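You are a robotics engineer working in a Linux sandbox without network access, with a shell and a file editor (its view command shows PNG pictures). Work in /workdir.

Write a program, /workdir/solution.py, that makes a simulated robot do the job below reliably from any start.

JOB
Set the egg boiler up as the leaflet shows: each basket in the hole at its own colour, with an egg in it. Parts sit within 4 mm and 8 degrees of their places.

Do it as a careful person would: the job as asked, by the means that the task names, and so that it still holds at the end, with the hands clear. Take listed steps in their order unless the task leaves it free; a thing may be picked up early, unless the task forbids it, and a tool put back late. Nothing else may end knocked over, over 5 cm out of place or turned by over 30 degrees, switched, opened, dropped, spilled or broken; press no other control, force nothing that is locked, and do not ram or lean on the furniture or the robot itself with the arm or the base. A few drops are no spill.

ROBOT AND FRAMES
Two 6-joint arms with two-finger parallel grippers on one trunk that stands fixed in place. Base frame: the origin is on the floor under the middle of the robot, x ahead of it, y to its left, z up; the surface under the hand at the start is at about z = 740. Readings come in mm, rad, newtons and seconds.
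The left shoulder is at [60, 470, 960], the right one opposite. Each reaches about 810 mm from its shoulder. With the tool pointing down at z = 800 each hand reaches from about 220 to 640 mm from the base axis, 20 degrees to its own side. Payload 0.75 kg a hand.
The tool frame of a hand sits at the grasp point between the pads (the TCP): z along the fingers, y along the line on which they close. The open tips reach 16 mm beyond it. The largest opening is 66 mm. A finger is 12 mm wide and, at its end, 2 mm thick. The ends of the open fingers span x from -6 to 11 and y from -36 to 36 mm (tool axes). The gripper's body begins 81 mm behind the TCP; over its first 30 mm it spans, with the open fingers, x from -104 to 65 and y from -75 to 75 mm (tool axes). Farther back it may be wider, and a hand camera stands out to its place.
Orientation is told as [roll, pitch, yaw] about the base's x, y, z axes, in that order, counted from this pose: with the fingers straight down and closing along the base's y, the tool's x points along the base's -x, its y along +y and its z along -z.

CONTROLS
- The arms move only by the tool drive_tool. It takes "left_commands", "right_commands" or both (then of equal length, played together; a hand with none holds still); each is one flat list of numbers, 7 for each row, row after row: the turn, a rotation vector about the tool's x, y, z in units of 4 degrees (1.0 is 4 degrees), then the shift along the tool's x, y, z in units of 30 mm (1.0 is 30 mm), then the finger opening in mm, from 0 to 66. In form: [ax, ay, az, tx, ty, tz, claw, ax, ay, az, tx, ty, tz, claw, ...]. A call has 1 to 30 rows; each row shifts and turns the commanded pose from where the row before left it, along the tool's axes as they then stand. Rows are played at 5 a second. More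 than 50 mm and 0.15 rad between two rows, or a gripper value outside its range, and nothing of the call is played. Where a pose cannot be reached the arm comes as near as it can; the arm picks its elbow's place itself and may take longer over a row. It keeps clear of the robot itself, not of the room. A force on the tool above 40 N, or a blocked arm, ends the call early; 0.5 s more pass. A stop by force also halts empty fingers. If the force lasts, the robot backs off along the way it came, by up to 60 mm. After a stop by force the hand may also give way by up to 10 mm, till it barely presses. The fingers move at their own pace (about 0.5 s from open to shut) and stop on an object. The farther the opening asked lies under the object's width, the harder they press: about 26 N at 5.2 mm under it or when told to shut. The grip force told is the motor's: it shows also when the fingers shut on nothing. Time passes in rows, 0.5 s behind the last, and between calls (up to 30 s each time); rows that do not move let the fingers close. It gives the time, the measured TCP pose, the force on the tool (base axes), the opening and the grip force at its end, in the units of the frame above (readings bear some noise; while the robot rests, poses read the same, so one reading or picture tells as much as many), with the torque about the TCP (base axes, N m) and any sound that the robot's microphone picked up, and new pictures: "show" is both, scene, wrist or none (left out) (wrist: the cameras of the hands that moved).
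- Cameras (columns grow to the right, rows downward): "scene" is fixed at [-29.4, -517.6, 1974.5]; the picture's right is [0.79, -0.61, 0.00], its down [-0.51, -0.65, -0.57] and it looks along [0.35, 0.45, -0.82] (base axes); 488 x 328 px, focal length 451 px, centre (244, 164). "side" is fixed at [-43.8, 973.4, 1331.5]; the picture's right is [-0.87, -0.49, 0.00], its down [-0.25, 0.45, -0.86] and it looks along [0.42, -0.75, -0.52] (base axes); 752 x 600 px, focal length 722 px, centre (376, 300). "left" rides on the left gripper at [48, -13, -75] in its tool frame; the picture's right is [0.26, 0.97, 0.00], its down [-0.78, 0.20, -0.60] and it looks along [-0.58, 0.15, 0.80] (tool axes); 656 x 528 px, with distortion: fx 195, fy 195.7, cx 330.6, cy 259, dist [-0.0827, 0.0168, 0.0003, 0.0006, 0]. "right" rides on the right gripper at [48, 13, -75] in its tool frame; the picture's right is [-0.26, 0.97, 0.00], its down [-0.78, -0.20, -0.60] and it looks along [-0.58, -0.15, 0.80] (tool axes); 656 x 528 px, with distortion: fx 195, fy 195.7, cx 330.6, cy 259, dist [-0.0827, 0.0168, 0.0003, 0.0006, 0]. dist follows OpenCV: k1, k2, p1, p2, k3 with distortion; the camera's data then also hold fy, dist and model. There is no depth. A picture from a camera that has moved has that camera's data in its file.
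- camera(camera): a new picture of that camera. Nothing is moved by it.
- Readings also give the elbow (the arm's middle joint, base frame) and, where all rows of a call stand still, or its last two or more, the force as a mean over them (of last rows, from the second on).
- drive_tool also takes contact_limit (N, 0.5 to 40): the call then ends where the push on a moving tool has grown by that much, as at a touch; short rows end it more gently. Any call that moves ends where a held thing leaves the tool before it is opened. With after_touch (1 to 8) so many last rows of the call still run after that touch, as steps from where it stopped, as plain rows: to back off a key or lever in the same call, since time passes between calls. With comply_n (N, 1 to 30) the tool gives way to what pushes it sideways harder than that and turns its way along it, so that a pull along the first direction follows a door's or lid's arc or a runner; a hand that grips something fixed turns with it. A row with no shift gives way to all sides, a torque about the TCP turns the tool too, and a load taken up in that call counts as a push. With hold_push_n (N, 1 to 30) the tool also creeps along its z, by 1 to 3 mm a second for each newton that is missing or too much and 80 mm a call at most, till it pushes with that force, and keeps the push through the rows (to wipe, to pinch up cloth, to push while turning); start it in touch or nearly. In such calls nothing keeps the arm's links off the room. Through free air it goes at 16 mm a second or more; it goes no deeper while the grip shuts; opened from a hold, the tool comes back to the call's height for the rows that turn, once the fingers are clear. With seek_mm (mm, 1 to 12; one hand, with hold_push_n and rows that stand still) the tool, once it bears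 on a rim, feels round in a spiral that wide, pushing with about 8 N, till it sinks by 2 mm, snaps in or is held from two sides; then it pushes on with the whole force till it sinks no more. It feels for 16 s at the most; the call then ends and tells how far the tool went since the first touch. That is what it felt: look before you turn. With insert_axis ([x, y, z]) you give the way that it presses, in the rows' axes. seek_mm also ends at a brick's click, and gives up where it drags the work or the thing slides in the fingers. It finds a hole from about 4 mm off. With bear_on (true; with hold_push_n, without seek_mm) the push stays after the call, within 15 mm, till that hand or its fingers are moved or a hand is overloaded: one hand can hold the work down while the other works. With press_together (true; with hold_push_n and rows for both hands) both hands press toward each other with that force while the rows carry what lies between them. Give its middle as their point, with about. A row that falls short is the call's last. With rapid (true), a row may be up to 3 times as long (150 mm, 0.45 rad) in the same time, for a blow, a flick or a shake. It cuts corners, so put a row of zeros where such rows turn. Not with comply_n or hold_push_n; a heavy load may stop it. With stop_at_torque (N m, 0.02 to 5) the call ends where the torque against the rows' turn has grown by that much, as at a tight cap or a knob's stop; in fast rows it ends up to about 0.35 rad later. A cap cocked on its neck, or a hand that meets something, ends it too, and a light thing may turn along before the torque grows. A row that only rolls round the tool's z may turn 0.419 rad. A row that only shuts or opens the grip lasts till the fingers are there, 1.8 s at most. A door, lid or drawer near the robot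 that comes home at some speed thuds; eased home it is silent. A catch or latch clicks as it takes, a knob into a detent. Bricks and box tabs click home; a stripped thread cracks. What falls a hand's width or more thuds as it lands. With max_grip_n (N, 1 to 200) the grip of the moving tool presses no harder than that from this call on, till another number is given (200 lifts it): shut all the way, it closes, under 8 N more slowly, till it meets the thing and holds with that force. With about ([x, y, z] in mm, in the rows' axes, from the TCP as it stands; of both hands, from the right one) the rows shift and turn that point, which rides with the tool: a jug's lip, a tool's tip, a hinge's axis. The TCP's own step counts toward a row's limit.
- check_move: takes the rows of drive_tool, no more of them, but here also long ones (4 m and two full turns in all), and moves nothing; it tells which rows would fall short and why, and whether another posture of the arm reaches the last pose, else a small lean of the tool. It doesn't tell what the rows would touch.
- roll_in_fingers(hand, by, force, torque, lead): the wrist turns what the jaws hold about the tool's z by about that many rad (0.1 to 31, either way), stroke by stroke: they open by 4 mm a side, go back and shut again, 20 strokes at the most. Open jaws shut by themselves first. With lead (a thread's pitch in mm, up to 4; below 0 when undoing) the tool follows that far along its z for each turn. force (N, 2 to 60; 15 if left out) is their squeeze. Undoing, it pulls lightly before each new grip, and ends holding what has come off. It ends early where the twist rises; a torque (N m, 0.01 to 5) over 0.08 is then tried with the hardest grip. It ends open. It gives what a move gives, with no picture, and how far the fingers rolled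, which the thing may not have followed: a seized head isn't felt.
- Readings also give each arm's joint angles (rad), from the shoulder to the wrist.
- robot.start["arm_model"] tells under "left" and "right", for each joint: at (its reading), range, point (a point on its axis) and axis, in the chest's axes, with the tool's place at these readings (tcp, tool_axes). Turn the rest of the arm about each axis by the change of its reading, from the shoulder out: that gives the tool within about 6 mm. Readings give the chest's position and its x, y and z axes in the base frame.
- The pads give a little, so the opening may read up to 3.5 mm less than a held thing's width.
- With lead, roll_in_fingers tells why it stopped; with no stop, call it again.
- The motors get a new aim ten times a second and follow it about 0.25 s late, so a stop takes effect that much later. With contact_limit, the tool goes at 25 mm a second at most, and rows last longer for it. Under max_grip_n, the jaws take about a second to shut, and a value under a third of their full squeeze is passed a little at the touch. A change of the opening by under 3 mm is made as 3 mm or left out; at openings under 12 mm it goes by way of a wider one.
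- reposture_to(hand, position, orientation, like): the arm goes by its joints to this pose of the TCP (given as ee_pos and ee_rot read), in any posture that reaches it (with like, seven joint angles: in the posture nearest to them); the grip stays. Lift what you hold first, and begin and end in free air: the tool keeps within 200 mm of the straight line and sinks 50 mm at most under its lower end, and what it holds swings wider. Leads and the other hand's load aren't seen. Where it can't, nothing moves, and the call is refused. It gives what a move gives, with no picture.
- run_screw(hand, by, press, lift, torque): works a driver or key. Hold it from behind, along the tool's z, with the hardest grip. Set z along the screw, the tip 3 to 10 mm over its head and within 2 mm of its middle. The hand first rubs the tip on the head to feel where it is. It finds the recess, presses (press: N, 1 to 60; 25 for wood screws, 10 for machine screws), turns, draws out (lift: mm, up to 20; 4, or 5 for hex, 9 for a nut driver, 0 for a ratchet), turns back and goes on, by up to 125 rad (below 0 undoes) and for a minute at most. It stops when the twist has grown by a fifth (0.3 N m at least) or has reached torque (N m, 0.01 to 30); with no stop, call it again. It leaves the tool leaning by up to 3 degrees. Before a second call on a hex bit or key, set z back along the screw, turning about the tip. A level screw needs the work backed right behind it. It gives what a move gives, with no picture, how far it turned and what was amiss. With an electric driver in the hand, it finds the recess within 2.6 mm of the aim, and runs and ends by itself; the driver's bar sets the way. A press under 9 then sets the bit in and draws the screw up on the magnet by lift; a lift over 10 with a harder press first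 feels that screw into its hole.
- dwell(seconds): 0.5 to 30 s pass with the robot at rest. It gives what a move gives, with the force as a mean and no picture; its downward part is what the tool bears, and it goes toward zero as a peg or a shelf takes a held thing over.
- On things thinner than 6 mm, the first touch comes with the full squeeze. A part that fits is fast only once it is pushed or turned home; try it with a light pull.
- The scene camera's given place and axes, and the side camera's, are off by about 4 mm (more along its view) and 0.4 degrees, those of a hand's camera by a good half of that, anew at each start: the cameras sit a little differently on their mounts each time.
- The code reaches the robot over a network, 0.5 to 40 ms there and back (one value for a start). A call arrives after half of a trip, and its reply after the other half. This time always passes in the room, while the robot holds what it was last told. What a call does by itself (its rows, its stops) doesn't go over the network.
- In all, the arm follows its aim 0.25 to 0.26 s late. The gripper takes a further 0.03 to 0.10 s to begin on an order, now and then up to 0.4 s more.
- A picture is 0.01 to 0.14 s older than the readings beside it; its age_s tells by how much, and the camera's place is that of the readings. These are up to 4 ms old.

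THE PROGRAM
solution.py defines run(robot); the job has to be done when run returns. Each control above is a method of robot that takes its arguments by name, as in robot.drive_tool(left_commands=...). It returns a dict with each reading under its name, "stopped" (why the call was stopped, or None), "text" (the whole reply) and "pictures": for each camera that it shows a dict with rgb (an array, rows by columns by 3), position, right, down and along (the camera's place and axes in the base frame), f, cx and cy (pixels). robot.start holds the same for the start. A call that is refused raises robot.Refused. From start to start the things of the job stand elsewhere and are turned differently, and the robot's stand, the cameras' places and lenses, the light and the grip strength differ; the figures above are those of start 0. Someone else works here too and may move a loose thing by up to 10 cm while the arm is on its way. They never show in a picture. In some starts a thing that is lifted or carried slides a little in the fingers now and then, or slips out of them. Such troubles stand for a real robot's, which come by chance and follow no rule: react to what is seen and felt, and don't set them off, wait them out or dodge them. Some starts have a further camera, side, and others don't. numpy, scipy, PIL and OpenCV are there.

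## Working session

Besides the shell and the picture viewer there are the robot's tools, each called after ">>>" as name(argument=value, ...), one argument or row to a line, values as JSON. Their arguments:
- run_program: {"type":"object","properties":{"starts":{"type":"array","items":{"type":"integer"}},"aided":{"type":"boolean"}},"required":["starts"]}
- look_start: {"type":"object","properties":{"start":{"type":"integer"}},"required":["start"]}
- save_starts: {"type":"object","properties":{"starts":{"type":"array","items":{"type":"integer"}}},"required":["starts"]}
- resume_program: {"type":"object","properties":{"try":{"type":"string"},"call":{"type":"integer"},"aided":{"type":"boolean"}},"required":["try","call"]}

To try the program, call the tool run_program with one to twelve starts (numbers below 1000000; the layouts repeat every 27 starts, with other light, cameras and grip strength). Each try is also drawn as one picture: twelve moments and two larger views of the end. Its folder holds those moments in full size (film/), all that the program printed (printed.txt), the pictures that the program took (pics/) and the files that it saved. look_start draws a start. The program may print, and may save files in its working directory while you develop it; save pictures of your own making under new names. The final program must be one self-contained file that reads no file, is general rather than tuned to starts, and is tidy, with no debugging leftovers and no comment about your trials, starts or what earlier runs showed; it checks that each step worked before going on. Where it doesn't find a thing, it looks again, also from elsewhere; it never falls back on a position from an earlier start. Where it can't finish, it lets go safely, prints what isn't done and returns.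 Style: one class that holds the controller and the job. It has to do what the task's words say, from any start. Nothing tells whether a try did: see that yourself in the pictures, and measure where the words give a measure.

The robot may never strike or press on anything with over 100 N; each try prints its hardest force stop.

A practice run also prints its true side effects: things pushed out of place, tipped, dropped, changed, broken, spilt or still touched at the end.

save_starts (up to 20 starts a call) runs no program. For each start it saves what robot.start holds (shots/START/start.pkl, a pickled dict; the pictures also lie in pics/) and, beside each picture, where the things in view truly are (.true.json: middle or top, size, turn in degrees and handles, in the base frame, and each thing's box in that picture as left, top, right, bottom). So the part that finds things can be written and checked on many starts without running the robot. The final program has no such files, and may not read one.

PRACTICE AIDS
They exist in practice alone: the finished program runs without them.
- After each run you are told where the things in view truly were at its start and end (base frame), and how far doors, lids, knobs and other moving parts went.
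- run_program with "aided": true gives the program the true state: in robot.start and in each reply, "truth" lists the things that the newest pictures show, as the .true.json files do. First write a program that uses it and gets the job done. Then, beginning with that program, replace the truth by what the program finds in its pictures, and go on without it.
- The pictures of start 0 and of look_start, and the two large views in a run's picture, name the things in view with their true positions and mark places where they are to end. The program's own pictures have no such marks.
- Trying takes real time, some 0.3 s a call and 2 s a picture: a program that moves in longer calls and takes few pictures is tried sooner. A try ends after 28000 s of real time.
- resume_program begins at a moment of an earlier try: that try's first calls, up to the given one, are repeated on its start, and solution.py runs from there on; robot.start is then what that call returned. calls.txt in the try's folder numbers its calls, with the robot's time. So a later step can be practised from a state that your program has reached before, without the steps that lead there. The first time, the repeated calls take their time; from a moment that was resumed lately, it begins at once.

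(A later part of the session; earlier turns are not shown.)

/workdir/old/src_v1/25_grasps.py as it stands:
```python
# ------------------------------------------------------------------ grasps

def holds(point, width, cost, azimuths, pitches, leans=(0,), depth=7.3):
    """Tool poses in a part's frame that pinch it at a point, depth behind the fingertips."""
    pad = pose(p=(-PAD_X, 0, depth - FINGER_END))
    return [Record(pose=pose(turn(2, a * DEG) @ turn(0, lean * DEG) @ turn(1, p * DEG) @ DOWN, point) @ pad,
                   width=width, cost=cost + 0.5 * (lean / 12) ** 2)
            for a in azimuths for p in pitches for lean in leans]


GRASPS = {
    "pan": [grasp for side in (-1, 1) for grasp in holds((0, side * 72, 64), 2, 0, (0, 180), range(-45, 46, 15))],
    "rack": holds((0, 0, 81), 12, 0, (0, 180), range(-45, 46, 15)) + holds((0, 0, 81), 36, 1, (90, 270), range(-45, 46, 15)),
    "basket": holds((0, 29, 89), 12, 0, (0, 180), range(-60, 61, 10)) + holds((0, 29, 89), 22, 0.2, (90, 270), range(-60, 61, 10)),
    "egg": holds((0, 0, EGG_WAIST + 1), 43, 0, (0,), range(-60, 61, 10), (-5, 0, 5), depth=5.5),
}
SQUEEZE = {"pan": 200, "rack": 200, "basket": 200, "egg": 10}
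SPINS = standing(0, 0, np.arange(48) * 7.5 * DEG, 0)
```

>>> resume_program(
  try="015_start121",
  call=542,
  aided=true,
)

```text
start 121: the program ran to its end; ended at 665 s after 10 calls; force stops 0; side effects: eb carton is still touched; picture: runs/018_start121/film.png
truly, at the start (base frame, mm): egg boiler middle [535.0, 208.0, 774.0], turned 173.0 degrees; water pan middle [533.0, 497.0, 775.0], turned 90.0 degrees; basket rack middle [359.0, 555.0, 786.0], turned -86.0 degrees; egg basket middle [327.0, 129.0, 791.0], turned 127.0 degrees; egg basket middle [352.0, -36.0, 791.0], turned -98.0 degrees; egg basket middle [380.0, 376.0, 791.0], turned -106.0 degrees; egg basket middle [332.0, -118.0, 791.0], turned -76.0 degrees; egg basket middle [332.0, 214.0, 791.0], turned -88.0 degrees; egg basket middle [413.0, 46.0, 791.0], turned -86.0 degrees; brown egg middle [503.0, 20.0, 772.0], turned -86.0 degrees; brown egg middle [507.0, -46.0, 772.0], turned -86.0 degrees; brown egg middle [434.0, -132.0, 768.0], turned -140.0 degrees; brown egg middle [569.0, 24.0, 772.0], turned -86.0 degrees; brown egg middle [670.0, -73.0, 768.0], turned 82.0 degrees; brown egg middle [619.0, -173.0, 768.0], turned 14.0 degrees; egg flat middle [540.0, -44.0, 749.0], turned -86.0 degrees
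truly, at the end (base frame, mm): egg boiler middle [535.0, 208.0, 774.0], turned 173.0 degrees; water pan middle [536.0, 207.0, 795.0], turned -7.0 degrees; basket rack middle [535.0, 208.0, 810.0], turned 173.0 degrees; egg basket middle [593.0, 163.0, 815.0], turned 175.0 degrees; egg basket middle [530.0, 169.0, 815.0], turned 176.0 degrees; egg basket middle [468.0, 177.0, 815.0], turned 173.0 degrees; egg basket middle [603.0, 240.0, 815.0], turned -6.0 degrees; egg basket middle [540.0, 247.0, 815.0], turned -7.0 degrees; egg basket middle [478.0, 255.0, 815.0], turned -6.0 degrees; brown egg middle [592.0, 167.0, 796.0], turned -121.0 degrees; brown egg middle [505.0, -47.0, 772.0], turned -87.0 degrees; brown egg middle [434.0, -132.0, 768.0], turned -140.0 degrees; brown egg middle [469.0, 181.0, 796.0], turned -46.0 degrees; brown egg middle [670.0, -73.0, 768.0], turned 82.0 degrees; brown egg middle [619.0, -173.0, 768.0], turned 14.0 degrees; egg flat middle [537.0, -45.0, 750.0], turned -87.0 degrees
```

```bash
cd /workdir && wc -l src/*.py && ls runs | tail -20
```

```text
  159 src/10_geometry.py
  185 src/20_shapes.py
   61 src/25_grasps.py
  181 src/30_image.py
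  333 src/50_belief.py
  216 src/55_find.py
  106 src/60_motion.py
  130 src/70_plan.py
  289 src/80_job.py
 1660 total
014_start108
014_start109
014_start117
014_start95
014_start99
015_start100
015_start101
015_start103
015_start120
015_start121
015_start122
015_start123
015_start124
015_start127
015_start128
015_start130
015_start131
016_start123
017_start128
018_start121
```

```bash
cd /workdir && cat src/20_shapes.py src/25_grasps.py
```

```text
# ------------------------------------------------------------------ shapes

def ring(radius, z, x=0.0, y=0.0, n=32):
    a = np.arange(n) * 2 * np.pi / n
    return np.c_[x + radius * np.cos(a), y + radius * np.sin(a), np.full(n, z)]


def oblong(hx, hy, z, x=0.0, y=0.0, radius=0.0):
    """Corners of a level rectangle, counter-clockwise, rounded by radius."""
    corners = []
    for k, (sx, sy) in enumerate(((1, 1), (-1, 1), (-1, -1), (1, -1))):
        for a in (k + np.linspace(0, 1, 4 if radius else 1)) * np.pi / 2:
            corners.append([x + sx * (hx - radius) + radius * np.cos(a), y + sy * (hy - radius) + radius * np.sin(a), z])
    return np.array(corners)


def block(hx, hy, z0, z1, x=0.0, y=0.0, radius=0.0):
    levels = [(0.0, 1.0), (0.3, 0.3), (1.0, 0.0)] if radius else [(0.0, 0.0)]
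    return np.vstack([oblong(hx - inset * radius, hy - inset * radius, z, x, y, (1 - inset) * radius)
                      for rise, inset in levels for z in (z0 + rise * radius, z1 - rise * radius)])


def edge_pieces(starts, ends, outward, face_a, face_b, colour, step=6.0):
    """Cuts edges into short pieces. A piece shows when just one of its two faces does."""
    counts = np.ceil(np.linalg.norm(ends - starts, axis=1) / step).astype(int)
    i = np.repeat(np.arange(len(starts)), counts)
    span = (ends - starts)[i] / counts[i, None]
    middle = starts[i] + span * (np.concatenate([np.arange(n) for n in counts]) + 0.5)[:, None]
    return Record(middle=middle, span=span, outward=unit(outward)[i], face_a=face_a[i], face_b=face_b[i], colour=colour)


def solid(points, colour=None, mouth=None):
    """A convex body. With a colour its outline is looked for; mouth is the half size of an open top."""
    hull = ConvexHull(points)
    planes, face = np.unique(np.round(hull.equations, 5), axis=0, return_inverse=True)
    face = face.ravel()
    i, k = np.nonzero((hull.neighbors > np.arange(len(face))[:, None]) & (face[hull.neighbors] != face[:, None]))
    a, b = planes[face[i]], planes[face[hull.neighbors[i, k]]]
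    edges = edge_pieces(points[hull.simplices[i, (k + 1) % 3]], points[hull.simplices[i, (k + 2) % 3]],
                        (a + b)[:, :3], a, b, colour)
    low, high = points.min(0), points.max(0)
    return Record(planes=planes, edges=edges, mouth=mouth, centre=(low + high) / 2, half=(high - low) / 2,
                  corners=points[hull.vertices], wire=np.vstack([points[hull.vertices], edges.middle]))


def drawn(loop, colour, hole=False):
    """The border of a flat patch, or of a hole in one, counter-clockwise as seen."""
    ends = np.roll(loop, -1, 0)
    normal = unit(np.cross(loop, ends).sum(0))
    face = np.tile(np.r_[normal, -normal @ loop[0]], (len(loop), 1))
    never = np.tile([0.0, 0.0, 0.0, -1.0], (len(loop), 1))
    return edge_pieces(loop, ends, np.cross(ends - loop, normal) * (-1 if hole else 1), face, never, colour)


def turned(profile, x=0.0, y=0.0, n=32):
    return np.vstack([ring(radius, z, x, y, n) for radius, z in profile])


def walls(inner_low, inner_high, thickness):
    """Four walls around a hollow that is given by its lower and upper rectangle."""
    inner = np.stack([inner_low, inner_high])
    corners = np.concatenate([inner, inner + thickness * np.sign(inner) * [1, 1, 0]])
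    return [solid(corners[:, [k, k - 1]].reshape(-1, 3)) for k in range(4)]


def shape(solids, patches=(), bulk=None):
    """solids and patches tell how a thing looks, bulk what room it takes."""
    edges = [s.edges for s in solids if s.edges.colour] + list(patches)
    corners = np.vstack([body.corners for body in bulk or solids])
    for part in edges:
        part.telling = part.colour != "steel" and part.middle[:, 2].min() > 68
    return Record(solids=solids, edges=edges, bulk=bulk or solids, corners=corners, half=-corners[:, :2].min(0))


SEATS = {"red": (-1, 1), "yellow": (0, 1), "green": (1, 1), "blue": (-1, -1), "white": (0, -1), "purple": (1, -1)}
HOLE_X, HOLE_Y = 63.0, 34.0
CUP_X, CUP_Y, CUP_FLOOR = 66.0, 33.0, 3.9
BOILER_FLOOR, PAN_FLOOR, BASKET_FLOOR = 20.0, 4.0, 4.0
EGG_LENGTH, EGG_RADIUS, EGG_WAIST = 56.0, 21.5, 25.5


def boiler_shape():
    marks = [drawn(oblong(20.3, 7.4, 68.2, HOLE_X * i, 86 * j), colour) for colour, (i, j) in SEATS.items()]
    label = oblong(118, 26.5, 96.1, 0, 34.2)[:, [0, 2, 1]] * [1, -1, 1]
    bulk = walls(oblong(107, 74.5, 0), oblong(107, 74.5, 68), np.array([18, 21.5, 0]))
    return shape([solid(block(124.8, 95.7, 0.5, 68), "black", mouth=(107, 74.5))],
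                 marks + [drawn(label, "black", hole=True)], bulk)


def pan_shape():
    rim = oblong(105.3, 72.8, 69.4, radius=5)
    return shape([solid(np.vstack([oblong(101, 68.5, 0, radius=5), rim]), mouth=(105, 72.5))],
                 [drawn(rim, "steel"), drawn(oblong(97, 64.6, 4.4), "steel")],
                 walls(oblong(99.5, 67, 0), oblong(104.5, 72, 70), 1.5))


def rack_shape():
    holes = [drawn(ring(25.8, 15, HOLE_X * i, HOLE_Y * j), "steel", hole=True) for i, j in SEATS.values()]
    plate, stem = solid(block(98, 65.5, 0, 15)), solid(block(12, 2, 15, 70))
    return shape([plate, stem, solid(block(17.8, 5.8, 70, 92, radius=2), "black")],
                 holes + [drawn(oblong(98, 65.5, 15), "steel")], [plate, stem, solid(block(18, 6, 70, 92))])


def basket_shape(colour):
    profile = ((22, 0), (25, 20.9))
    stem = solid(block(5, 1, 18, 76, y=24.5))
    tab = solid(block(10.85, 5.8, 76.4, 102, y=29, radius=2.5), colour)
    return shape([solid(turned(profile), colour, mouth=(25, 25)), stem, tab],
                 [drawn(ring(25, 20.9), colour)],
                 [solid(turned(profile, n=16)), stem, solid(block(11, 6, 76, 102, y=29))])


def egg_shape():
    def profile(n):
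        a = np.linspace(0.08, np.pi - 0.08, n)
        return np.c_[21.4 * np.sin(a) * (1 + 0.12 * np.cos(a)), EGG_LENGTH / 2 * (1 - np.cos(a))]

    return shape([solid(turned(profile(19), n=28), "egg")], bulk=[solid(turned(profile(9), n=12))])


def flat_shape():
    cups = [solid(turned(((29, 3), (25.2, 19)), CUP_X * i, CUP_Y * j, 16), mouth=(25, 25)) for i, j in SEATS.values()]
    rims = [drawn(ring(25.3, 19, CUP_X * i, CUP_Y * j), "white") for i, j in SEATS.values()]
    return shape([solid(block(97.3, 63.3, 0, 3))] + cups, rims + [drawn(oblong(97.3, 63.3, 3), "white")])


def leaflet_shape():
    sheet = np.array([[-210, -96, 3], [210, -96, 3], [210, 50, 263], [-210, 50, 263.0]])
    return shape([solid(np.vstack([sheet, oblong(210, 96, 0)]))], [drawn(sheet, "paper")])


SHAPES = {"boiler": boiler_shape(), "pan": pan_shape(), "rack": rack_shape(), "egg": egg_shape(),
          "flat": flat_shape(), "leaflet": leaflet_shape(), **{colour: basket_shape(colour) for colour in SEATS}}


def finger(side, sections, colour=None):
    """Part of a shut finger, from cross-sections (z, least x, most x, inner y, outer y)."""
    return solid(np.array([[x, side * y, z] for z, *xy in sections for x in xy[:2] for y in xy[2:]]), colour)


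FINGER_TIP = [(16.3, -1.7, 8.0, 0.3, 2.3), (-38, -20.9, 18.7, 5.5, 27.2)]
FINGER_ROOT = [FINGER_TIP[1], (-51, -24, 29, 4, 27.5), (-60, -23, 28, 4, 27.5), (-81, -16, 21, 4, 27.5)]
FINGERS = {side: shape([finger(side, FINGER_TIP, "black"), finger(side, FINGER_ROOT)]) for side in (-1, 1)}
PALM = [solid(block(24, 75, -112, -80)), solid(block(26, 26, -225, -112)),
        solid(np.array([[x, y, z] for x, z in ((-104, -126), (-94, -103), (-55, -120), (-20, -125), (-20, -150), (-65, -150))
                        for y in (-24.0, 24.0)]))]
LENS_BOX = {hand: solid(np.array([[x, y + dy, z] for x, z in ((24, -90), (24, -82), (56, -66), (69, -82), (53, -96))
                                  for dy in (-13.0, 13.0)]))
            for hand, y in (("left", -14), ("right", 14))}
PAD_X, FINGER_END = 3.0, 16.3
PINCH = np.array([PAD_X, 0.0, 10.0])
PLATFORM = solid(block(300, 700, 700, 835, x=-80))


def gripper(hand, opening):
    """The bodies of a hand, each with its pose in the tool frame."""
    fingers = [(body, pose(p=(0, side * opening / 2, 0))) for side in FINGERS for body in FINGERS[side].solids]
    return fingers + [(body, np.eye(4)) for body in PALM + [LENS_BOX[hand]]]


def distance_to(body, points):
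    """A lower bound of the distance from a convex body; below zero inside it."""
    planes = body.planes.astype(np.float32)
    flat = points.reshape(-1, 3).astype(np.float32)
    return (planes[:, :3] @ flat.T + planes[:, 3:]).max(0).reshape(points.shape[:-1])


def clearance(bodies, tools, obstacles, enough, floor=TABLE):
    """For each tool pose, the least gap (up to enough) between the tool's bodies and the room."""
    least = np.full(len(tools), float(enough))
    for body, place in bodies:
        T = tools @ place
        least = np.minimum(least, apply(T, body.corners)[..., 2].min(1) - floor)
        centres, radius = spot(T, body.centre), np.linalg.norm(body.half)
        for other, where in obstacles:
            back = inverse(where)
            near = np.flatnonzero((distance_to(other, apply(back, centres)) - radius < least) & (least > -4))
            if len(near):
                relative = back @ T[near]
                gap = np.minimum(distance_to(other, apply(relative, body.corners)).min(1),
                                 distance_to(body, apply(inverse(relative), other.wire)).min(1))
                least[near] = np.minimum(least[near], gap)
    return least


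# ------------------------------------------------------------------ how parts rest and how they are held

def spins(count, span=360):
    return standing(0, 0, np.arange(count) * span * DEG / count, 0)


def holds(point, width, cost, azimuths, pitches, leans=(0,), depth=7.3):
    """Tool poses in a part's frame that pinch it at a point, depth behind the fingertips."""
    pad = pose(p=(-PAD_X, 0, depth - FINGER_END))
    return [Record(pose=pose(turn(2, a * DEG) @ turn(0, lean * DEG) @ turn(1, p * DEG) @ DOWN, point) @ pad,
                   width=width, cost=cost + min(0.5 * (lean / 12) ** 2, 1))
            for a in azimuths for p in pitches for lean in leans]


def headroom(tools, rim):
    """How far tools have to rise for their fingertips to be at the height rim or over it."""
    return np.maximum(rim - spot(tools, (PAD_X, 0, FINGER_END))[..., 2], 0)


def egg_holds(rise, depth, cost, pitches, leans=(-5, 0, 5)):
    width = round(2 * np.hypot(EGG_RADIUS * np.cos(leans[0] * DEG), EGG_LENGTH / 2 * np.sin(leans[0] * DEG)))
    return holds((0, 0, EGG_WAIST + rise), width, cost, (0,), pitches, leans, depth)


GRASPS = {
    "pan": [grasp for side in (-1, 1) for grasp in holds((0, side * 71.5, 63), 3, 0, (0, 180), range(-45, 46, 5), depth=15)],
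    "rack": holds((0, 0, 81), 12, 0, (0, 180), range(-45, 46, 15)) + holds((0, 0, 81), 36, 1, (90, 270), range(-45, 46, 15)),
    "basket": holds((0, 29, 89), 12, 0, (0, 180), range(-60, 61, 10)) + holds((0, 29, 89), 22, 0.5, (90, 270), range(-60, 61, 10)),
    "egg": egg_holds(0.5, 4.5, 0, range(-110, 111, 10)),
}
# Further grasps for tight places, for the end of the reach and for parts that have fallen over.
MAKESHIFTS = {
    "basket": holds((0, 26, 89), 22, 1, (90, 270), range(-60, 61, 10), (-10, 0, 10), depth=5),
    "egg": (egg_holds(0.5, 4.5, 0, range(-105, 106, 10)) + egg_holds(5, 4.5, 0.4, range(-60, 61, 5))
            + egg_holds(5, -2, 2, range(-60, 61, 5)) + egg_holds(5, -7, 4, range(-60, 61, 5))
            + egg_holds(0.5, 4.5, 0.3, range(120, 241, 10)) + egg_holds(0.5, -4, 3, range(0, 360, 10), (0,))
            + [grasp for lean in (15, 30, 50, 75) for grasp in egg_holds(1.5, 6, 0.5, range(0, 360, 12), (-lean, lean))]),
}
SQUEEZE = {"pan": 200, "rack": 200, "basket": 200, "egg": 10}
WEIGHT = {"pan": 0.25, "rack": 0.12, "basket": 0.02, "egg": 0.06}
CONTENTS = {"boiler": ("pan", "rack", "basket", "egg"), "pan": ("rack", "basket", "egg"), "rack": ("basket", "egg"),
            "basket": ("egg",), "flat": ("egg",)}
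FLOORS = {"boiler": BOILER_FLOOR, "pan": PAN_FLOOR, "basket": BASKET_FLOOR, "flat": CUP_FLOOR}
# The play of a held part: how far it slides in mm, and how far it rocks between the pads in degrees.
PLAY = {"pan": (0.05, 2.0), "rack": (1.0, 0.3), "basket": (1.0, 0.1), "egg": (1.0, 0.7)}
LYING = {"egg": pose(turn(1, 97 * DEG), 21.3 * UP) @ pose(p=-EGG_LENGTH / 2 * UP),
         "basket": pose(turn(0, -82.5 * DEG), 23.5 * UP) @ pose(p=-10 * UP)}

# The poses that each part may have in the boiler's frame once it is set up.
HOMES = {"pan": shifted(spins(2), BOILER_FLOOR * UP), "rack": shifted(spins(2), (BOILER_FLOOR + PAN_FLOOR) * UP),
         **{colour: standing(HOLE_X * i, HOLE_Y * j, [np.pi * (j < 0)], BOILER_FLOOR + PAN_FLOOR) for colour, (i, j) in SEATS.items()}}
HOMES["egg"] = shifted(np.concatenate([HOMES[colour] for colour in SEATS]), BASKET_FLOOR * UP)

# For each kind: the mesh of the search in mm, the height of a point that shows its colour, and its poses at rest.
SEARCH = {
    "boiler": (14, 30, spins(36)), "leaflet": (24, 100, spins(45)[29:40]), "pan": (14, 30, spins(18, 180)),
    "rack": (12, 15, spins(20, 180)), "flat": (12, 10, spins(20, 180)), "basket": (5, 18, spins(36)),
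    "egg": (5, 25, np.concatenate([spins(1), spins(6, 180) @ LYING["egg"]])),
}
```

```bash
cd /workdir && cat src/60_motion.py src/70_plan.py
```

```text
    # -------------------------------------------------------------- moving

    def command_for(self, hand, q):
        """The pose to command so that the arm, for all its sag and friction, comes to the posture q."""
        arm = self.arms[hand]
        T, axes, points = arm_chain(hand, q)
        masses = [(0.8, 0.3 * points[1] + 0.7 * points[2], 2), (0.73, 0.38 * points[2] + 0.62 * points[3], 3),
                  (0.8, spot(T, (-8, 0, -110)), 6)]
        if arm.load:
            masses.append((WEIGHT[arm.load.kind], spot(T @ arm.load.pose, 25 * UP), 6))
        torque = np.zeros(6)
        for mass, centre, n in masses:
            torque[:n] += (np.cross(centre - points[:n], -9.81e-3 * mass * UP) * axes[:n]).sum(1)
        return forward(hand, q - SAG * torque + FRICTION * arm.drag)

    def anchor(self, hand):
        """Makes the arm's commanded pose known by commanding a pose outright."""
        arm = self.arms[hand]
        arm.goal, arm.trim, arm.drag = self.joints(hand), np.zeros(6), np.zeros(6)
        arm.aim = self.command_for(hand, arm.goal)
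        try:
            self.reading = self.robot.reposture_to(
                hand=hand, position=arm.aim[:3, 3].tolist(), like=np.insert(arm.goal * JOINT_SIGN[hand], 2, 0).tolist(),
                orientation=Rotation.from_matrix(arm.aim[:3, :3] @ DOWN).as_euler("xyz").tolist())
            arm.anchored = not self.reading["stopped"]
        except self.robot.Refused:
            arm.anchored = False

    def rebase(self, hand):
        """Lets the next move count from where the arm has really got to."""
        arm = self.arms[hand]
        arm.goal = self.joints(hand)
        arm.trim = difference(arm.aim, self.command_for(hand, arm.goal))

    def play(self, hand, aims, **options):
        """Commands these poses, one a row."""
        arm, rows = self.arms[hand], []
        for aim in aims:
            step = difference(aim, arm.aim)
            count = int(max(np.linalg.norm(step[:3]) / 48, np.linalg.norm(step[3:]) / 0.145)) + 1
            for _ in range(count):
                shift, twist = step.reshape(2, 3) @ arm.aim[:3, :3] / count
                rows.append([*twist / (4 * DEG), *shift / 30, arm.opening])
                arm.aim = nudged(arm.aim, step / count)
        for first in range(0, len(rows), 30):
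            commands = {hand + "_commands": np.ravel(rows[first:first + 30]).tolist()}
            self.reading = self.robot.drive_tool(**commands, **options)
            if self.reading["stopped"] or "out of reach" in self.reading["text"]:
                self.note("STOP", self.reading["text"][:300])
                arm.anchored = False
            if self.reading["stopped"]:
                arm.aim, arm.drag = self.read_tool(hand), np.zeros(6)
                self.rebase(hand)
                raise RuntimeError(self.reading["stopped"])

    def follow(self, hand, postures, **options):
        """Leads the arm through postures, one a row."""
        arm, aims = self.arms[hand], []
        for k, q in enumerate(postures):
            heading = postures[min(k + 1, len(postures) - 1)] - arm.goal
            arm.drag = np.where(np.abs(heading) > 0.0016, np.sign(heading), arm.drag)
            arm.trim = arm.trim * np.exp(-np.abs(q - arm.goal).max() / 0.5)
            arm.goal = q
            aims.append(nudged(self.command_for(hand, q), arm.trim))
        self.play(hand, aims, **options)

    def glide(self, hand, tools, stride=10):
        """Leads the tool from where it is through poses that lie close together."""
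        self.rebase(hand)
        postures = [self.arms[hand].goal]
        for T in tools:
            postures.append(self.near_posture(hand, T, postures[-1]))
        self.follow(hand, paced(hand, postures, stride))

    def inch(self, hand, T):
        """Takes the tool's tip the last bit toward where the pose T has it.

        The way across is left to the wrist, so that the stiffer joints need not turn back.
        """
        here, tip = self.tool(hand), self.tip(hand)
        lever = spot(here, tip) - spot(here, -HAND * UP)
        goal = spot(here, tip) + spot(T - here, tip) * [0.65, 0.65, 1]
        across = (goal - spot(here, tip)) * [1, 1, 0]
        swing = np.cross(lever, across - UP * (across @ lever) / lever[2]) / (lever @ lever)
        here = nudged(here, np.r_[0, 0, 0, swing])
        self.glide(hand, [shifted(here, goal - spot(here, tip))])
        self.note_hop(hand, T)

    def travel(self, hand, goal):
        """Takes an arm to a posture through free air, the other arm being parked first."""
        for other in HANDS:
            if other != hand:
                self.park(other)
        self.follow(hand, self.passage(hand, goal))
        if not self.arms[hand].anchored:
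            self.anchor(hand)

    def park(self, hand):
        if np.abs(self.arms[hand].goal - PARKED).max() > 0.1:
            self.follow(hand, self.passage(hand, PARKED))

    def grip(self, hand, opening, **options):
        arm = self.arms[hand]
        arm.opening = float(np.clip(opening, 0, 66))
        self.follow(hand, [arm.goal] * 2, **options)


    # -------------------------------------------------------------- planning

    def obstacles(self, but=None):
        loose = [thing for thing in self.things.values() if thing is not but and thing.pose is not None and not thing.holder]
        return [(PLATFORM, np.eye(4))] + [(body, thing.pose) for thing in loose for body in thing.shape.bulk]

    def bodies(self, hand):
        """The hand and what it holds."""
        load = self.arms[hand].load
        if load:
            return gripper(hand, self.width(hand)) + [(body, load.pose) for body in load.shape.bulk]
        return gripper(hand, self.arms[hand].opening)

    @staticmethod
    def station(base, poses, gap=7.0, rims=(-np.inf,)):
        """A place for a part: the poses that it may have there, in the frame of the thing base if there is one.

        There the fingers open by gap on each side. Their tips stay above one of the rims, and the part slides down the rest.
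        """
        return Record(base=base, poses=np.repeat(poses, len(rims), 0), rims=np.tile(rims, len(poses)), gap=gap, onward=0.0)

    @staticmethod
    def frame_of(station):
        return station.base.pose if station.base else np.eye(4)

    def costs(self, hand, thing, station, grasps):
        """How awkward each grasp is (columns) for each pose at a station (rows)."""
        tools = station.poses[:, None] @ np.array([grasp.pose for grasp in grasps])
        slides = headroom(tools, station.rims[:, None])
        tools = self.frame_of(station) @ shifted(tools, slides[..., None] * UP)
        lean = np.pi - tilt_of(tools)
        postures = self.posture(hand, tools)
        margin = joint_margin(postures)
        strain = np.exp(-np.abs(margin) / 0.12) + (12 * WEIGHT[thing.kind] * stretch_of(postures) if thing else 0)
        cost = np.where((margin > 0) & (lean < 63 * DEG), lean ** 2 + strain + np.maximum(tools[..., 2, 0] - 0.2, 0), np.inf)
        widths = np.array([grasp.width for grasp in grasps])
        for width in set(widths):
            for rise in (0, 20, 45):
                chosen = np.isfinite(cost) & (widths == width)
                gap = clearance(gripper(hand, width + 2 * station.gap), shifted(tools[chosen], rise * UP),
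                                self.obstacles(thing), 12)
                cost[chosen] += np.where(gap > -3.5, np.exp(-gap / 3) * (2 if rise else 4), np.inf)
        return cost + SLIDE_COST * slides + [grasp.cost for grasp in grasps]

    def free_spots(self, thing, count=6):
        """Well spread places on the table where a part can be set down to be gripped anew."""
        grid = lattice(range(290, 600, 10), range(-300, 560, 10), TABLE + 10)
        room = np.min([distance_to(body, apply(inverse(T), grid)) for body, T in self.obstacles(thing)], 0)
        room -= np.linalg.norm(thing.shape.corners[:, :2], axis=1).max()
        stretch = np.max([np.linalg.norm((grid - SHOULDER[hand])[:, :2], axis=1) for hand in HANDS], 0)
        merit = np.where(room > 10, np.minimum(room, 60) - 0.2 * np.maximum(stretch, 590), -np.inf)
        spots = []
        while len(spots) < count and np.isfinite(merit.max()):
            spots.append(grid[merit.argmax()])
            merit[np.linalg.norm(grid - spots[-1], axis=1) < 120] = -np.inf
        rests = [spins(24)]
        if thing.kind in LYING and tilt_of(self.where(thing)) > 30 * DEG:
            rests.append((spins(24)[:, None] @ LYING[thing.kind] @ spins(2 if thing.kind == "egg" else 1)).reshape(-1, 4, 4))
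        return [self.station(None, standing(x, y) @ poses, 5.0) for x, y, _ in spots for poses in rests]

    def route(self, thing, goal, grasps):
        """The cheapest way to the goal, by free spots if need be: first hand, first grasp, and the stations.

        Grasps like those that have come to nothing cost more.
        """
        def table(station):
            return np.array([self.costs(hand, thing, station, grasps) for hand in HANDS])

        turns = spins(48 if thing.kind == "egg" else 1)
        source = self.station(None, self.where(thing) @ turns)
        picks, rest = table(source), table(goal).min(1, keepdims=True)
        tools = source.poses[:, None] @ np.array([grasp.pose for grasp in grasps])
        for failed in thing.grips:
            picks += 2.5 * np.exp(5 * ((tools * failed)[..., :3, :3].sum((2, 3)) - 3))
        spots = self.free_spots(thing)
        for station, cost in [(station, table(station)) for station in spots] * 3:
            onward = (cost + rest).min((0, 2)) + REGRIP_COST
            if thing.kind == "egg" and tilt_of(station.poses[0]) < DEG:
                onward[:] = onward.min()
            rest = np.minimum(rest, (cost + onward[:, None]).min(1, keepdims=True))
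            station.onward = np.minimum(onward, 100)
        h, i, j = np.unravel_index((picks + rest).argmin(), picks.shape)
        return Record(cost=(picks + rest).min(), hand=HANDS[h], spin=turns[i], grasp=grasps[j].pose,
                      width=grasps[j].width, gap=source.gap, stations=[goal, *spots])

    def destination(self, thing, stations):
        """The best station, pose and rim for a part as it sits in the hand; failing all, where it came from."""
        grasp = Record(pose=inverse(thing.pose), width=self.width(thing.holder), cost=0)
        options = [(1000, self.station(None, thing.source[None]), thing.source, -np.inf)]
        for station in stations:
            costs = self.costs(thing.holder, thing, station, [grasp])[:, 0] + station.onward
            options += [(cost, station, T, rim) for cost, T, rim in zip(costs, station.poses, station.rims)]
        return min(options, key=lambda option: option[0])

    def corridor(self, hand, T):
        """Offsets from the tool pose T that lead up into free air with the most room."""
        bodies, obstacles = self.bodies(hand), self.obstacles()
        sideways = np.vstack([np.zeros(3), ring(1.5, 0, n=8), ring(3, 0, n=8)])
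        offsets = [np.zeros(3)]
        while offsets[-1][2] < 140:
            options = offsets[-1] + 12 * UP + sideways
            gaps = clearance(bodies, shifted(T, options), obstacles, 14)
            best = (np.minimum(gaps, 6) - 0.25 * np.linalg.norm(sideways, axis=1)).argmax()
            offsets.append(options[best])
            if gaps[best] >= 14 and offsets[-1][2] > 40:
                break
        return np.array(offsets)

    def passage(self, hand, goal):
        """Postures that take the arm to the goal posture clear of everything."""
        start = self.arms[hand].goal
        bodies, obstacles = self.bodies(hand), self.obstacles()
        ends = self.tool(hand, np.array([start, goal]))
        inward = unit((SHOULDER[hand] - ends[:, :3, 3]) * [1, 1, 0])
        at_ends = clearance(bodies, ends, obstacles, 25) - 1
        best = None
        for rise, pull in sorted(((rise, pull) for rise in range(0, 260, 20) for pull in (0, 70, 140)), key=sum):
            lifts = np.maximum(ends[:, 2, 3].min() + rise - ends[:, 2, 3], 0)
            vias = [self.near_posture(hand, shifted(T, lift * UP + pull * way), q, elbow=0.72)
                    for T, lift, way, q in zip(ends, lifts, inward, (start, goal))]
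            path = paced(hand, [start, *vias, goal], 32)
            tools = self.tool(hand, path)
            away = np.linalg.norm(tools[:, None, :2, 3] - ends[:, :2, 3], axis=2)
            spare = (clearance(bodies, tools, obstacles, 25) - np.minimum((at_ends + 0.2 * away).min(1), 25)).min()
            if best is None or spare > best[0]:
                best = spare, path
            if spare >= 0:
                break
        return best[1]
```

```bash
cd /workdir && cat src/80_job.py; ls runs/018_start121 runs/018_start121/pics
```

```text
    # -------------------------------------------------------------- handling

    def watch(self, hand, thing, strictly=True):
        """Takes a picture with a hand, and makes sure that its load and a thing are still where they were."""
        if self.arms[hand].load and self.width(hand) < SHUT:
            raise RuntimeError("the hand is empty")
        self.look(hand)
        if thing and thing.shown > 14:
            least = 0.62 if thing.kind == "egg" and not self.seated(thing) else POOR_MATCH
            least -= 0.07 * self.tries["searches", thing.name]
            thing.missed = thing.match < (least if strictly else min(least, NO_MATCH))
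            if thing.missed:
                raise RuntimeError(f"{thing.name} does not show as expected")

    def approach(self, hand, target, watched, sink=0.0):
        """Brings the tool from above to the pose target(), which follows the watched thing from picture to picture.

        It goes up to sink deeper, and ends early where it bears on something. Tells how high above the target it is.
        """
        arm, planned = self.arms[hand], target()
        way = self.corridor(hand, planned)

        def above(height):
            return shifted(target(), [*(np.interp(height, way[:, 2], way[:, k]) for k in (0, 1)), height])

        def offset():
            return spot(self.tool(hand) - target(), self.tip(hand))

        def check(thing, strictly=False):
            self.watch(hand, thing, strictly)
            shift, twist = np.linalg.norm(difference(target(), planned).reshape(2, 3), axis=1)
            if shift > 15 or twist > 12 * DEG:
                raise RuntimeError("the place has changed")
            return offset()[2]

        if np.linalg.norm(offset()) < 10:
            self.glide(hand, [above(4 if arm.load is self.things["rack"] else 9)], 5)
        else:
            self.travel(hand, self.near_posture(hand, shifted(planned, way[-1]), self.posture(hand, planned)))
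        if arm.load:
            self.tries["insertions", arm.load.name] += 1
            self.loosen(arm.load, self.slack(arm.load, 1))
        elif not self.seated(watched):
            self.jostle(watched, doubt(3, 0, 0, 4))
        pictured, pressed, easy = check(watched, strictly=True), 0.0, arm.trim[:2]
        for _ in range(20):
            height = offset()[2]
            if height < 1 - sink or pressed > BEARING:
                break
            if height > CLOSE_ABOVE + 6:
                step = (height - CLOSE_ABOVE) / np.ceil((height - CLOSE_ABOVE) / 30)
                self.glide(hand, [above(height - share * step) for share in (0.1, 0.5, 1)])
            else:
                step = min(6, height + sink)
                strained = np.linalg.norm(arm.trim[:2] - easy) > STRAIN
                self.inch(hand, shifted(self.tool(hand), -step * UP) if strained else above(height - step))
            if height > CLOSE_ABOVE - 6:
                easy = arm.trim[:2]
            lag = offset()[2] - (height - step)
            pressed = pressed + lag if lag > 0.5 * step else min(lag, -arm.trim[2])
            if 4 < offset()[2] < pictured - 9:
                pictured = check(watched)
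        check(None if arm.load else watched)
        self.note("bottom", offset(), pressed, arm.trim[:3], self.reading[hand + "_ft_force"])
        arm.trim[2] += max(pressed, 0)
        return offset()[2]

    def withdraw(self, hand):
        """Takes the tool up into free air."""
        here = self.tool(hand)
        way = self.corridor(hand, here)
        for offset in (way[1] / 2, way[1], way[2]):
            self.inch(hand, shifted(here, offset))
        self.glide(hand, shifted(here, way[3:]), 14)

    def seize(self, thing, route):
        """Grips a part as the route tells."""
        hand, arm = route.hand, self.arms[route.hand]
        arm.opening, thing.pose = min(66.0, route.width + 2 * route.gap), thing.pose @ route.spin
        height = self.approach(hand, lambda: thing.pose @ route.grasp, thing)
        thing.grips.append(self.tool(hand))
        if height > 5:
            thing.missed = True
            raise RuntimeError("the fingers met something")
        if height < -4:
            self.inch(hand, thing.pose @ route.grasp)
        self.grip(hand, 0, max_grip_n=SQUEEZE[thing.kind])
        for _ in range(2):
            if self.width(hand) > route.width + 1 and self.tool(hand)[2, 3] < (thing.pose @ route.grasp)[2, 3] + 2:
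                self.inch(hand, shifted(self.tool(hand), 4 * UP))
        pad = pose(p=self.tip(hand))
        off = difference(inverse(self.tool(hand)) @ thing.pose @ route.grasp @ pad, pad)
        self.note("width", self.width(hand), self.reading[hand + "_grasp_force"], off / [1, 1, 1, DEG, DEG, DEG])
        if not max(min(route.width, 2 * EGG_RADIUS) - 7, SHUT) < self.width(hand) < route.width + 3:
            self.grip(hand, route.width + 2 * route.gap)
            thing.missed = True
            raise RuntimeError("the grip missed")
        thing.source, self.tries["insertions", thing.name] = thing.pose, 0
        self.believe(thing, nudged(pad, off * [1, 0, 1, 0, 1, 0]) @ inverse(route.grasp @ pad), doubt(0.5, 0.3, 0.4, 0.4))
        thing.holder, arm.load = hand, thing
        self.look(hand)

    def detach(self, hand, T):
        """Believes a hand's load to be out of the hand, at about the pose T."""
        thing = self.arms[hand].load
        thing.holder = self.arms[hand].load = None
        thing.vague = tilt_of(T) > 5 * DEG
        self.believe(thing, T, doubt(1.5, 0.3, 0.4, 80 / thing.shape.half.max()))
        return thing

    def release(self, hand, T, gap):
        """Lets go of the load at the pose T, gets clear of it and sees how it stands."""
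        held = self.width(hand)
        for jammed in range(3):
            if jammed:
                self.grip(hand, 0)
                self.inch(hand, shifted(self.tool(hand), 5 * UP))
            self.grip(hand, max(held + 2 * gap + 1, 12.5))
            if self.width(hand) > held + gap:
                break
        thing = self.detach(hand, T)
        thing.grips.clear()
        self.look(hand)
        self.withdraw(hand)
        self.jostle(thing, doubt(1, 0, 0, 50 / thing.shape.half.max()))
        self.watch(hand, thing)
        self.note("released", thing.name, thing.pose[:3, 3], self.misfit(thing) / [1, 1, DEG, DEG], thing.match)

    def lift(self, thing):
        self.withdraw(thing.holder)
        self.loosen(thing, self.slack(thing, 1.5))
        self.watch(thing.holder, None)

    def place(self, thing, stations):
        """Sets a held part down at the best of the stations."""
        hand = thing.holder
        cost, station, seat, rim = self.destination(thing, stations)
        self.note("place", cost, station.base and station.base.name, seat[:3, 3], "slide", headroom(seat @ inverse(thing.pose), rim))

        def target():
            T = seat @ inverse(thing.pose)
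            return self.frame_of(station) @ shifted(T, headroom(T, rim) * UP)

        if self.approach(hand, target, station.base, SINK[thing.kind]) > LEEWAY[thing.kind] * (1 if station.base else 2):
            raise RuntimeError("it does not go in")
        self.release(hand, self.frame_of(station) @ seat, station.gap)

    def recover(self):
        """After a setback: notes a load that is gone, and takes the hands up into free air."""
        for hand, arm in self.arms.items():
            if arm.load and (self.width(hand) < SHUT or "left the tool" in str(self.reading["stopped"])):
                T = self.where(arm.load)
                self.detach(hand, standing(*T[:2, 3], yaw_of(T))).lost = True
        for hand in HANDS:
            if clearance(self.bodies(hand), self.tool(hand)[None], self.obstacles(), 14)[0] < 14:
                self.withdraw(hand)

    # -------------------------------------------------------------- the job

    def seat_for(self, thing, base):
        """The station at which a part belongs in the one that takes it."""
        if thing.kind == "egg":
            return self.station(base, shifted(spins(48), BASKET_FLOOR * UP), gap=2.5, rims=(28, 32, 36, 41, 46))
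        if thing.kind != "basket" or self.seated(thing):
            return self.station(self.things["boiler"], HOMES[thing.name], gap=5.0, rims=(72,))
        poses = inverse(base.pose) @ self.homes(thing)
        hole = np.round(poses[0, :2, 3] / (HOLE_X, HOLE_Y)) * (HOLE_X, HOLE_Y)
        poses[0, :2, 3] = np.clip(poses[0, :2, 3], hole - 0.7, hole + 0.7)
        return self.station(base, poses, 5.0)

    def may(self, effort, thing):
        return self.tries[effort, thing.name] < LIMITS[effort]

    def steps(self):
        """What belongs in what, in the leaflet's order."""
        boiler, pan, rack, *baskets = (self.things[name] for name in ("boiler", "pan", "rack", *SEATS))
        steps = [(pan, boiler), (rack, pan)] + [(basket, rack) for basket in baskets]
        laid = {basket.name: egg for basket in baskets for egg in self.contents(basket)}
        spare = [egg for egg in self.things.values() if egg.kind == "egg" and not any(egg is other for other in laid.values())]
        spare.sort(key=lambda egg: (egg.lost, not egg.holder, self.tries["moves", egg.name] // 3,
                                    egg.lost or np.linalg.norm(egg.pose[:3, 3] - SHOULDER["left"])))
        for basket in sorted(baskets, key=lambda basket: SEATS[basket.name][0] == 0):
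            steps.append((laid.get(basket.name) or spare.pop(0), basket))
        return steps

    def next_step(self):
        """The step of a part that is in a hand, else the first one that is still to do and can be tried, if any."""
        steps = self.steps()
        for thing, base in steps:
            if thing.holder:
                return thing, base
        for thing, base in steps:
            if self.seated(thing):
                due = not self.seated(thing, NEAT.get(thing.kind, SEATED)) and self.tries["touch-ups", thing.name] < 2
            else:
                due = not thing.lost and self.ready(base) and self.may("moves", thing)
            if due and not self.contents(thing):
                return thing, base
        for thing, base in steps:
            if self.seated(thing) and not self.seated(thing, FINAL.get(thing.kind, SEATED)) and self.may("touch-ups", thing):
                return thing, base
        return None

    def ready(self, base):
        return not base.lost if base.kind == "boiler" else self.seated(base)

    def advance(self, thing, base):
        """Moves a part to its seat or to a free spot on the way there, or sets it straight in its seat."""
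        if thing.holder and not (self.may("moves", thing) and self.may("insertions", thing) and self.ready(base)):
            self.place(thing, self.free_spots(thing))
            base.vague = True
            return
        touch_up = self.seated(thing)
        self.tries["touch-ups" if touch_up else "moves", thing.name] += 1
        seat = self.seat_for(thing, base)
        route = self.route(thing, seat, GRASPS[thing.kind])
        if route.cost > AWKWARD and thing.kind in MAKESHIFTS:
            route = self.route(thing, seat, GRASPS[thing.kind] + MAKESHIFTS[thing.kind])
        self.note("route", thing.name, base.name, route.hand, route.cost, route.width, self.misfit(thing) / [1, 1, DEG, DEG])
        if not thing.holder:
            if not np.isfinite(route.cost):
                self.tries["moves", thing.name] += 2
                thing.vague = True
                raise RuntimeError("there is no way to move it")
            self.seize(thing, route)
            if not touch_up:
                self.lift(thing)
        return self.place(thing, route.stations[:1] if touch_up else route.stations)

    def review(self):
        """Looks the boiler over from several sides, and each egg that does not seem upright from close by."""
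        views = self.circle(spot(self.things["boiler"].pose, 60 * UP), 110)
        for egg in self.known("egg"):
            fit = self.fit(egg, egg.pose, ADRIFT, views)
            self.note("review", egg.name, tilt_of(fit.pose) / DEG, fit.shown, fit.match)
            if self.seated(egg) and (tilt_of(fit.pose) > 6 * DEG or fit.match < GOOD_MATCH):
                self.inspect(egg)

    def work(self):
        """Does the steps as they are seen to be needed, until a last look shows none."""
        reviewed = False
        while True:
            for thing in self.things.values():
                needed = thing.pose is not None or thing.kind not in ("flat", "leaflet")
                due = (thing.lost or thing.missed) and (reviewed or not thing.gone)
                if needed and due and not thing.holder and self.may("searches", thing):
                    self.seek(thing)
            step = self.next_step()
            vague = [thing for thing in step or () if thing.vague and not (thing.holder or thing.lost)]
            if vague:
                self.inspect(vague[0])
            elif step:
                self.advance(*step)
            elif reviewed or self.things["boiler"].lost:
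                return
            else:
                self.review()
            reviewed = not step

    def prepare(self):
        for hand in HANDS:
            self.anchor(hand)
        self.survey(LOOKOUTS[0])

    def finish(self):
        """Sets down what is still held and takes the hands away."""
        for hand, arm in self.arms.items():
            if arm.load:
                self.place(arm.load, self.free_spots(arm.load))
            self.park(hand)

    def persist(self, stage, attempts):
        """Does a stage of the job, and takes it up again after each setback."""
        for _ in range(attempts):
            try:
                self.recover()
                return stage()
            except (RuntimeError, ValueError, self.robot.Refused) as setback:
                self.note("SETBACK", setback)
                if isinstance(setback, ValueError): self.note("CRASH", __import__("traceback").format_exc())  # DEBUG
                print(f"Setback: {setback}")  # CLEAN

    def run(self):
        self.persist(self.prepare, 3)
        self.persist(self.work, 60)
        self.persist(self.finish, 5)
        for thing, base in self.steps():
            if thing.missed or not self.seated(thing, ASKED):
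                print(f"Not done: {thing.name} is not in its place in {base.name}.")
runs/018_start121:
calls.txt
film
film.png
log0.pkl
notes.txt
pics
printed.txt
solution.py

runs/018_start121/pics:
588_scene.json
588_scene.png
589_left.json
589_left.png
590_right.json
590_right.png
591_scene.json
591_scene.png
592_left.json
592_left.png
593_right.json
593_right.png
594_scene.json
594_scene.png
595_left.json
595_left.png
596_right.json
596_right.png
597_side.json
597_side.png
```

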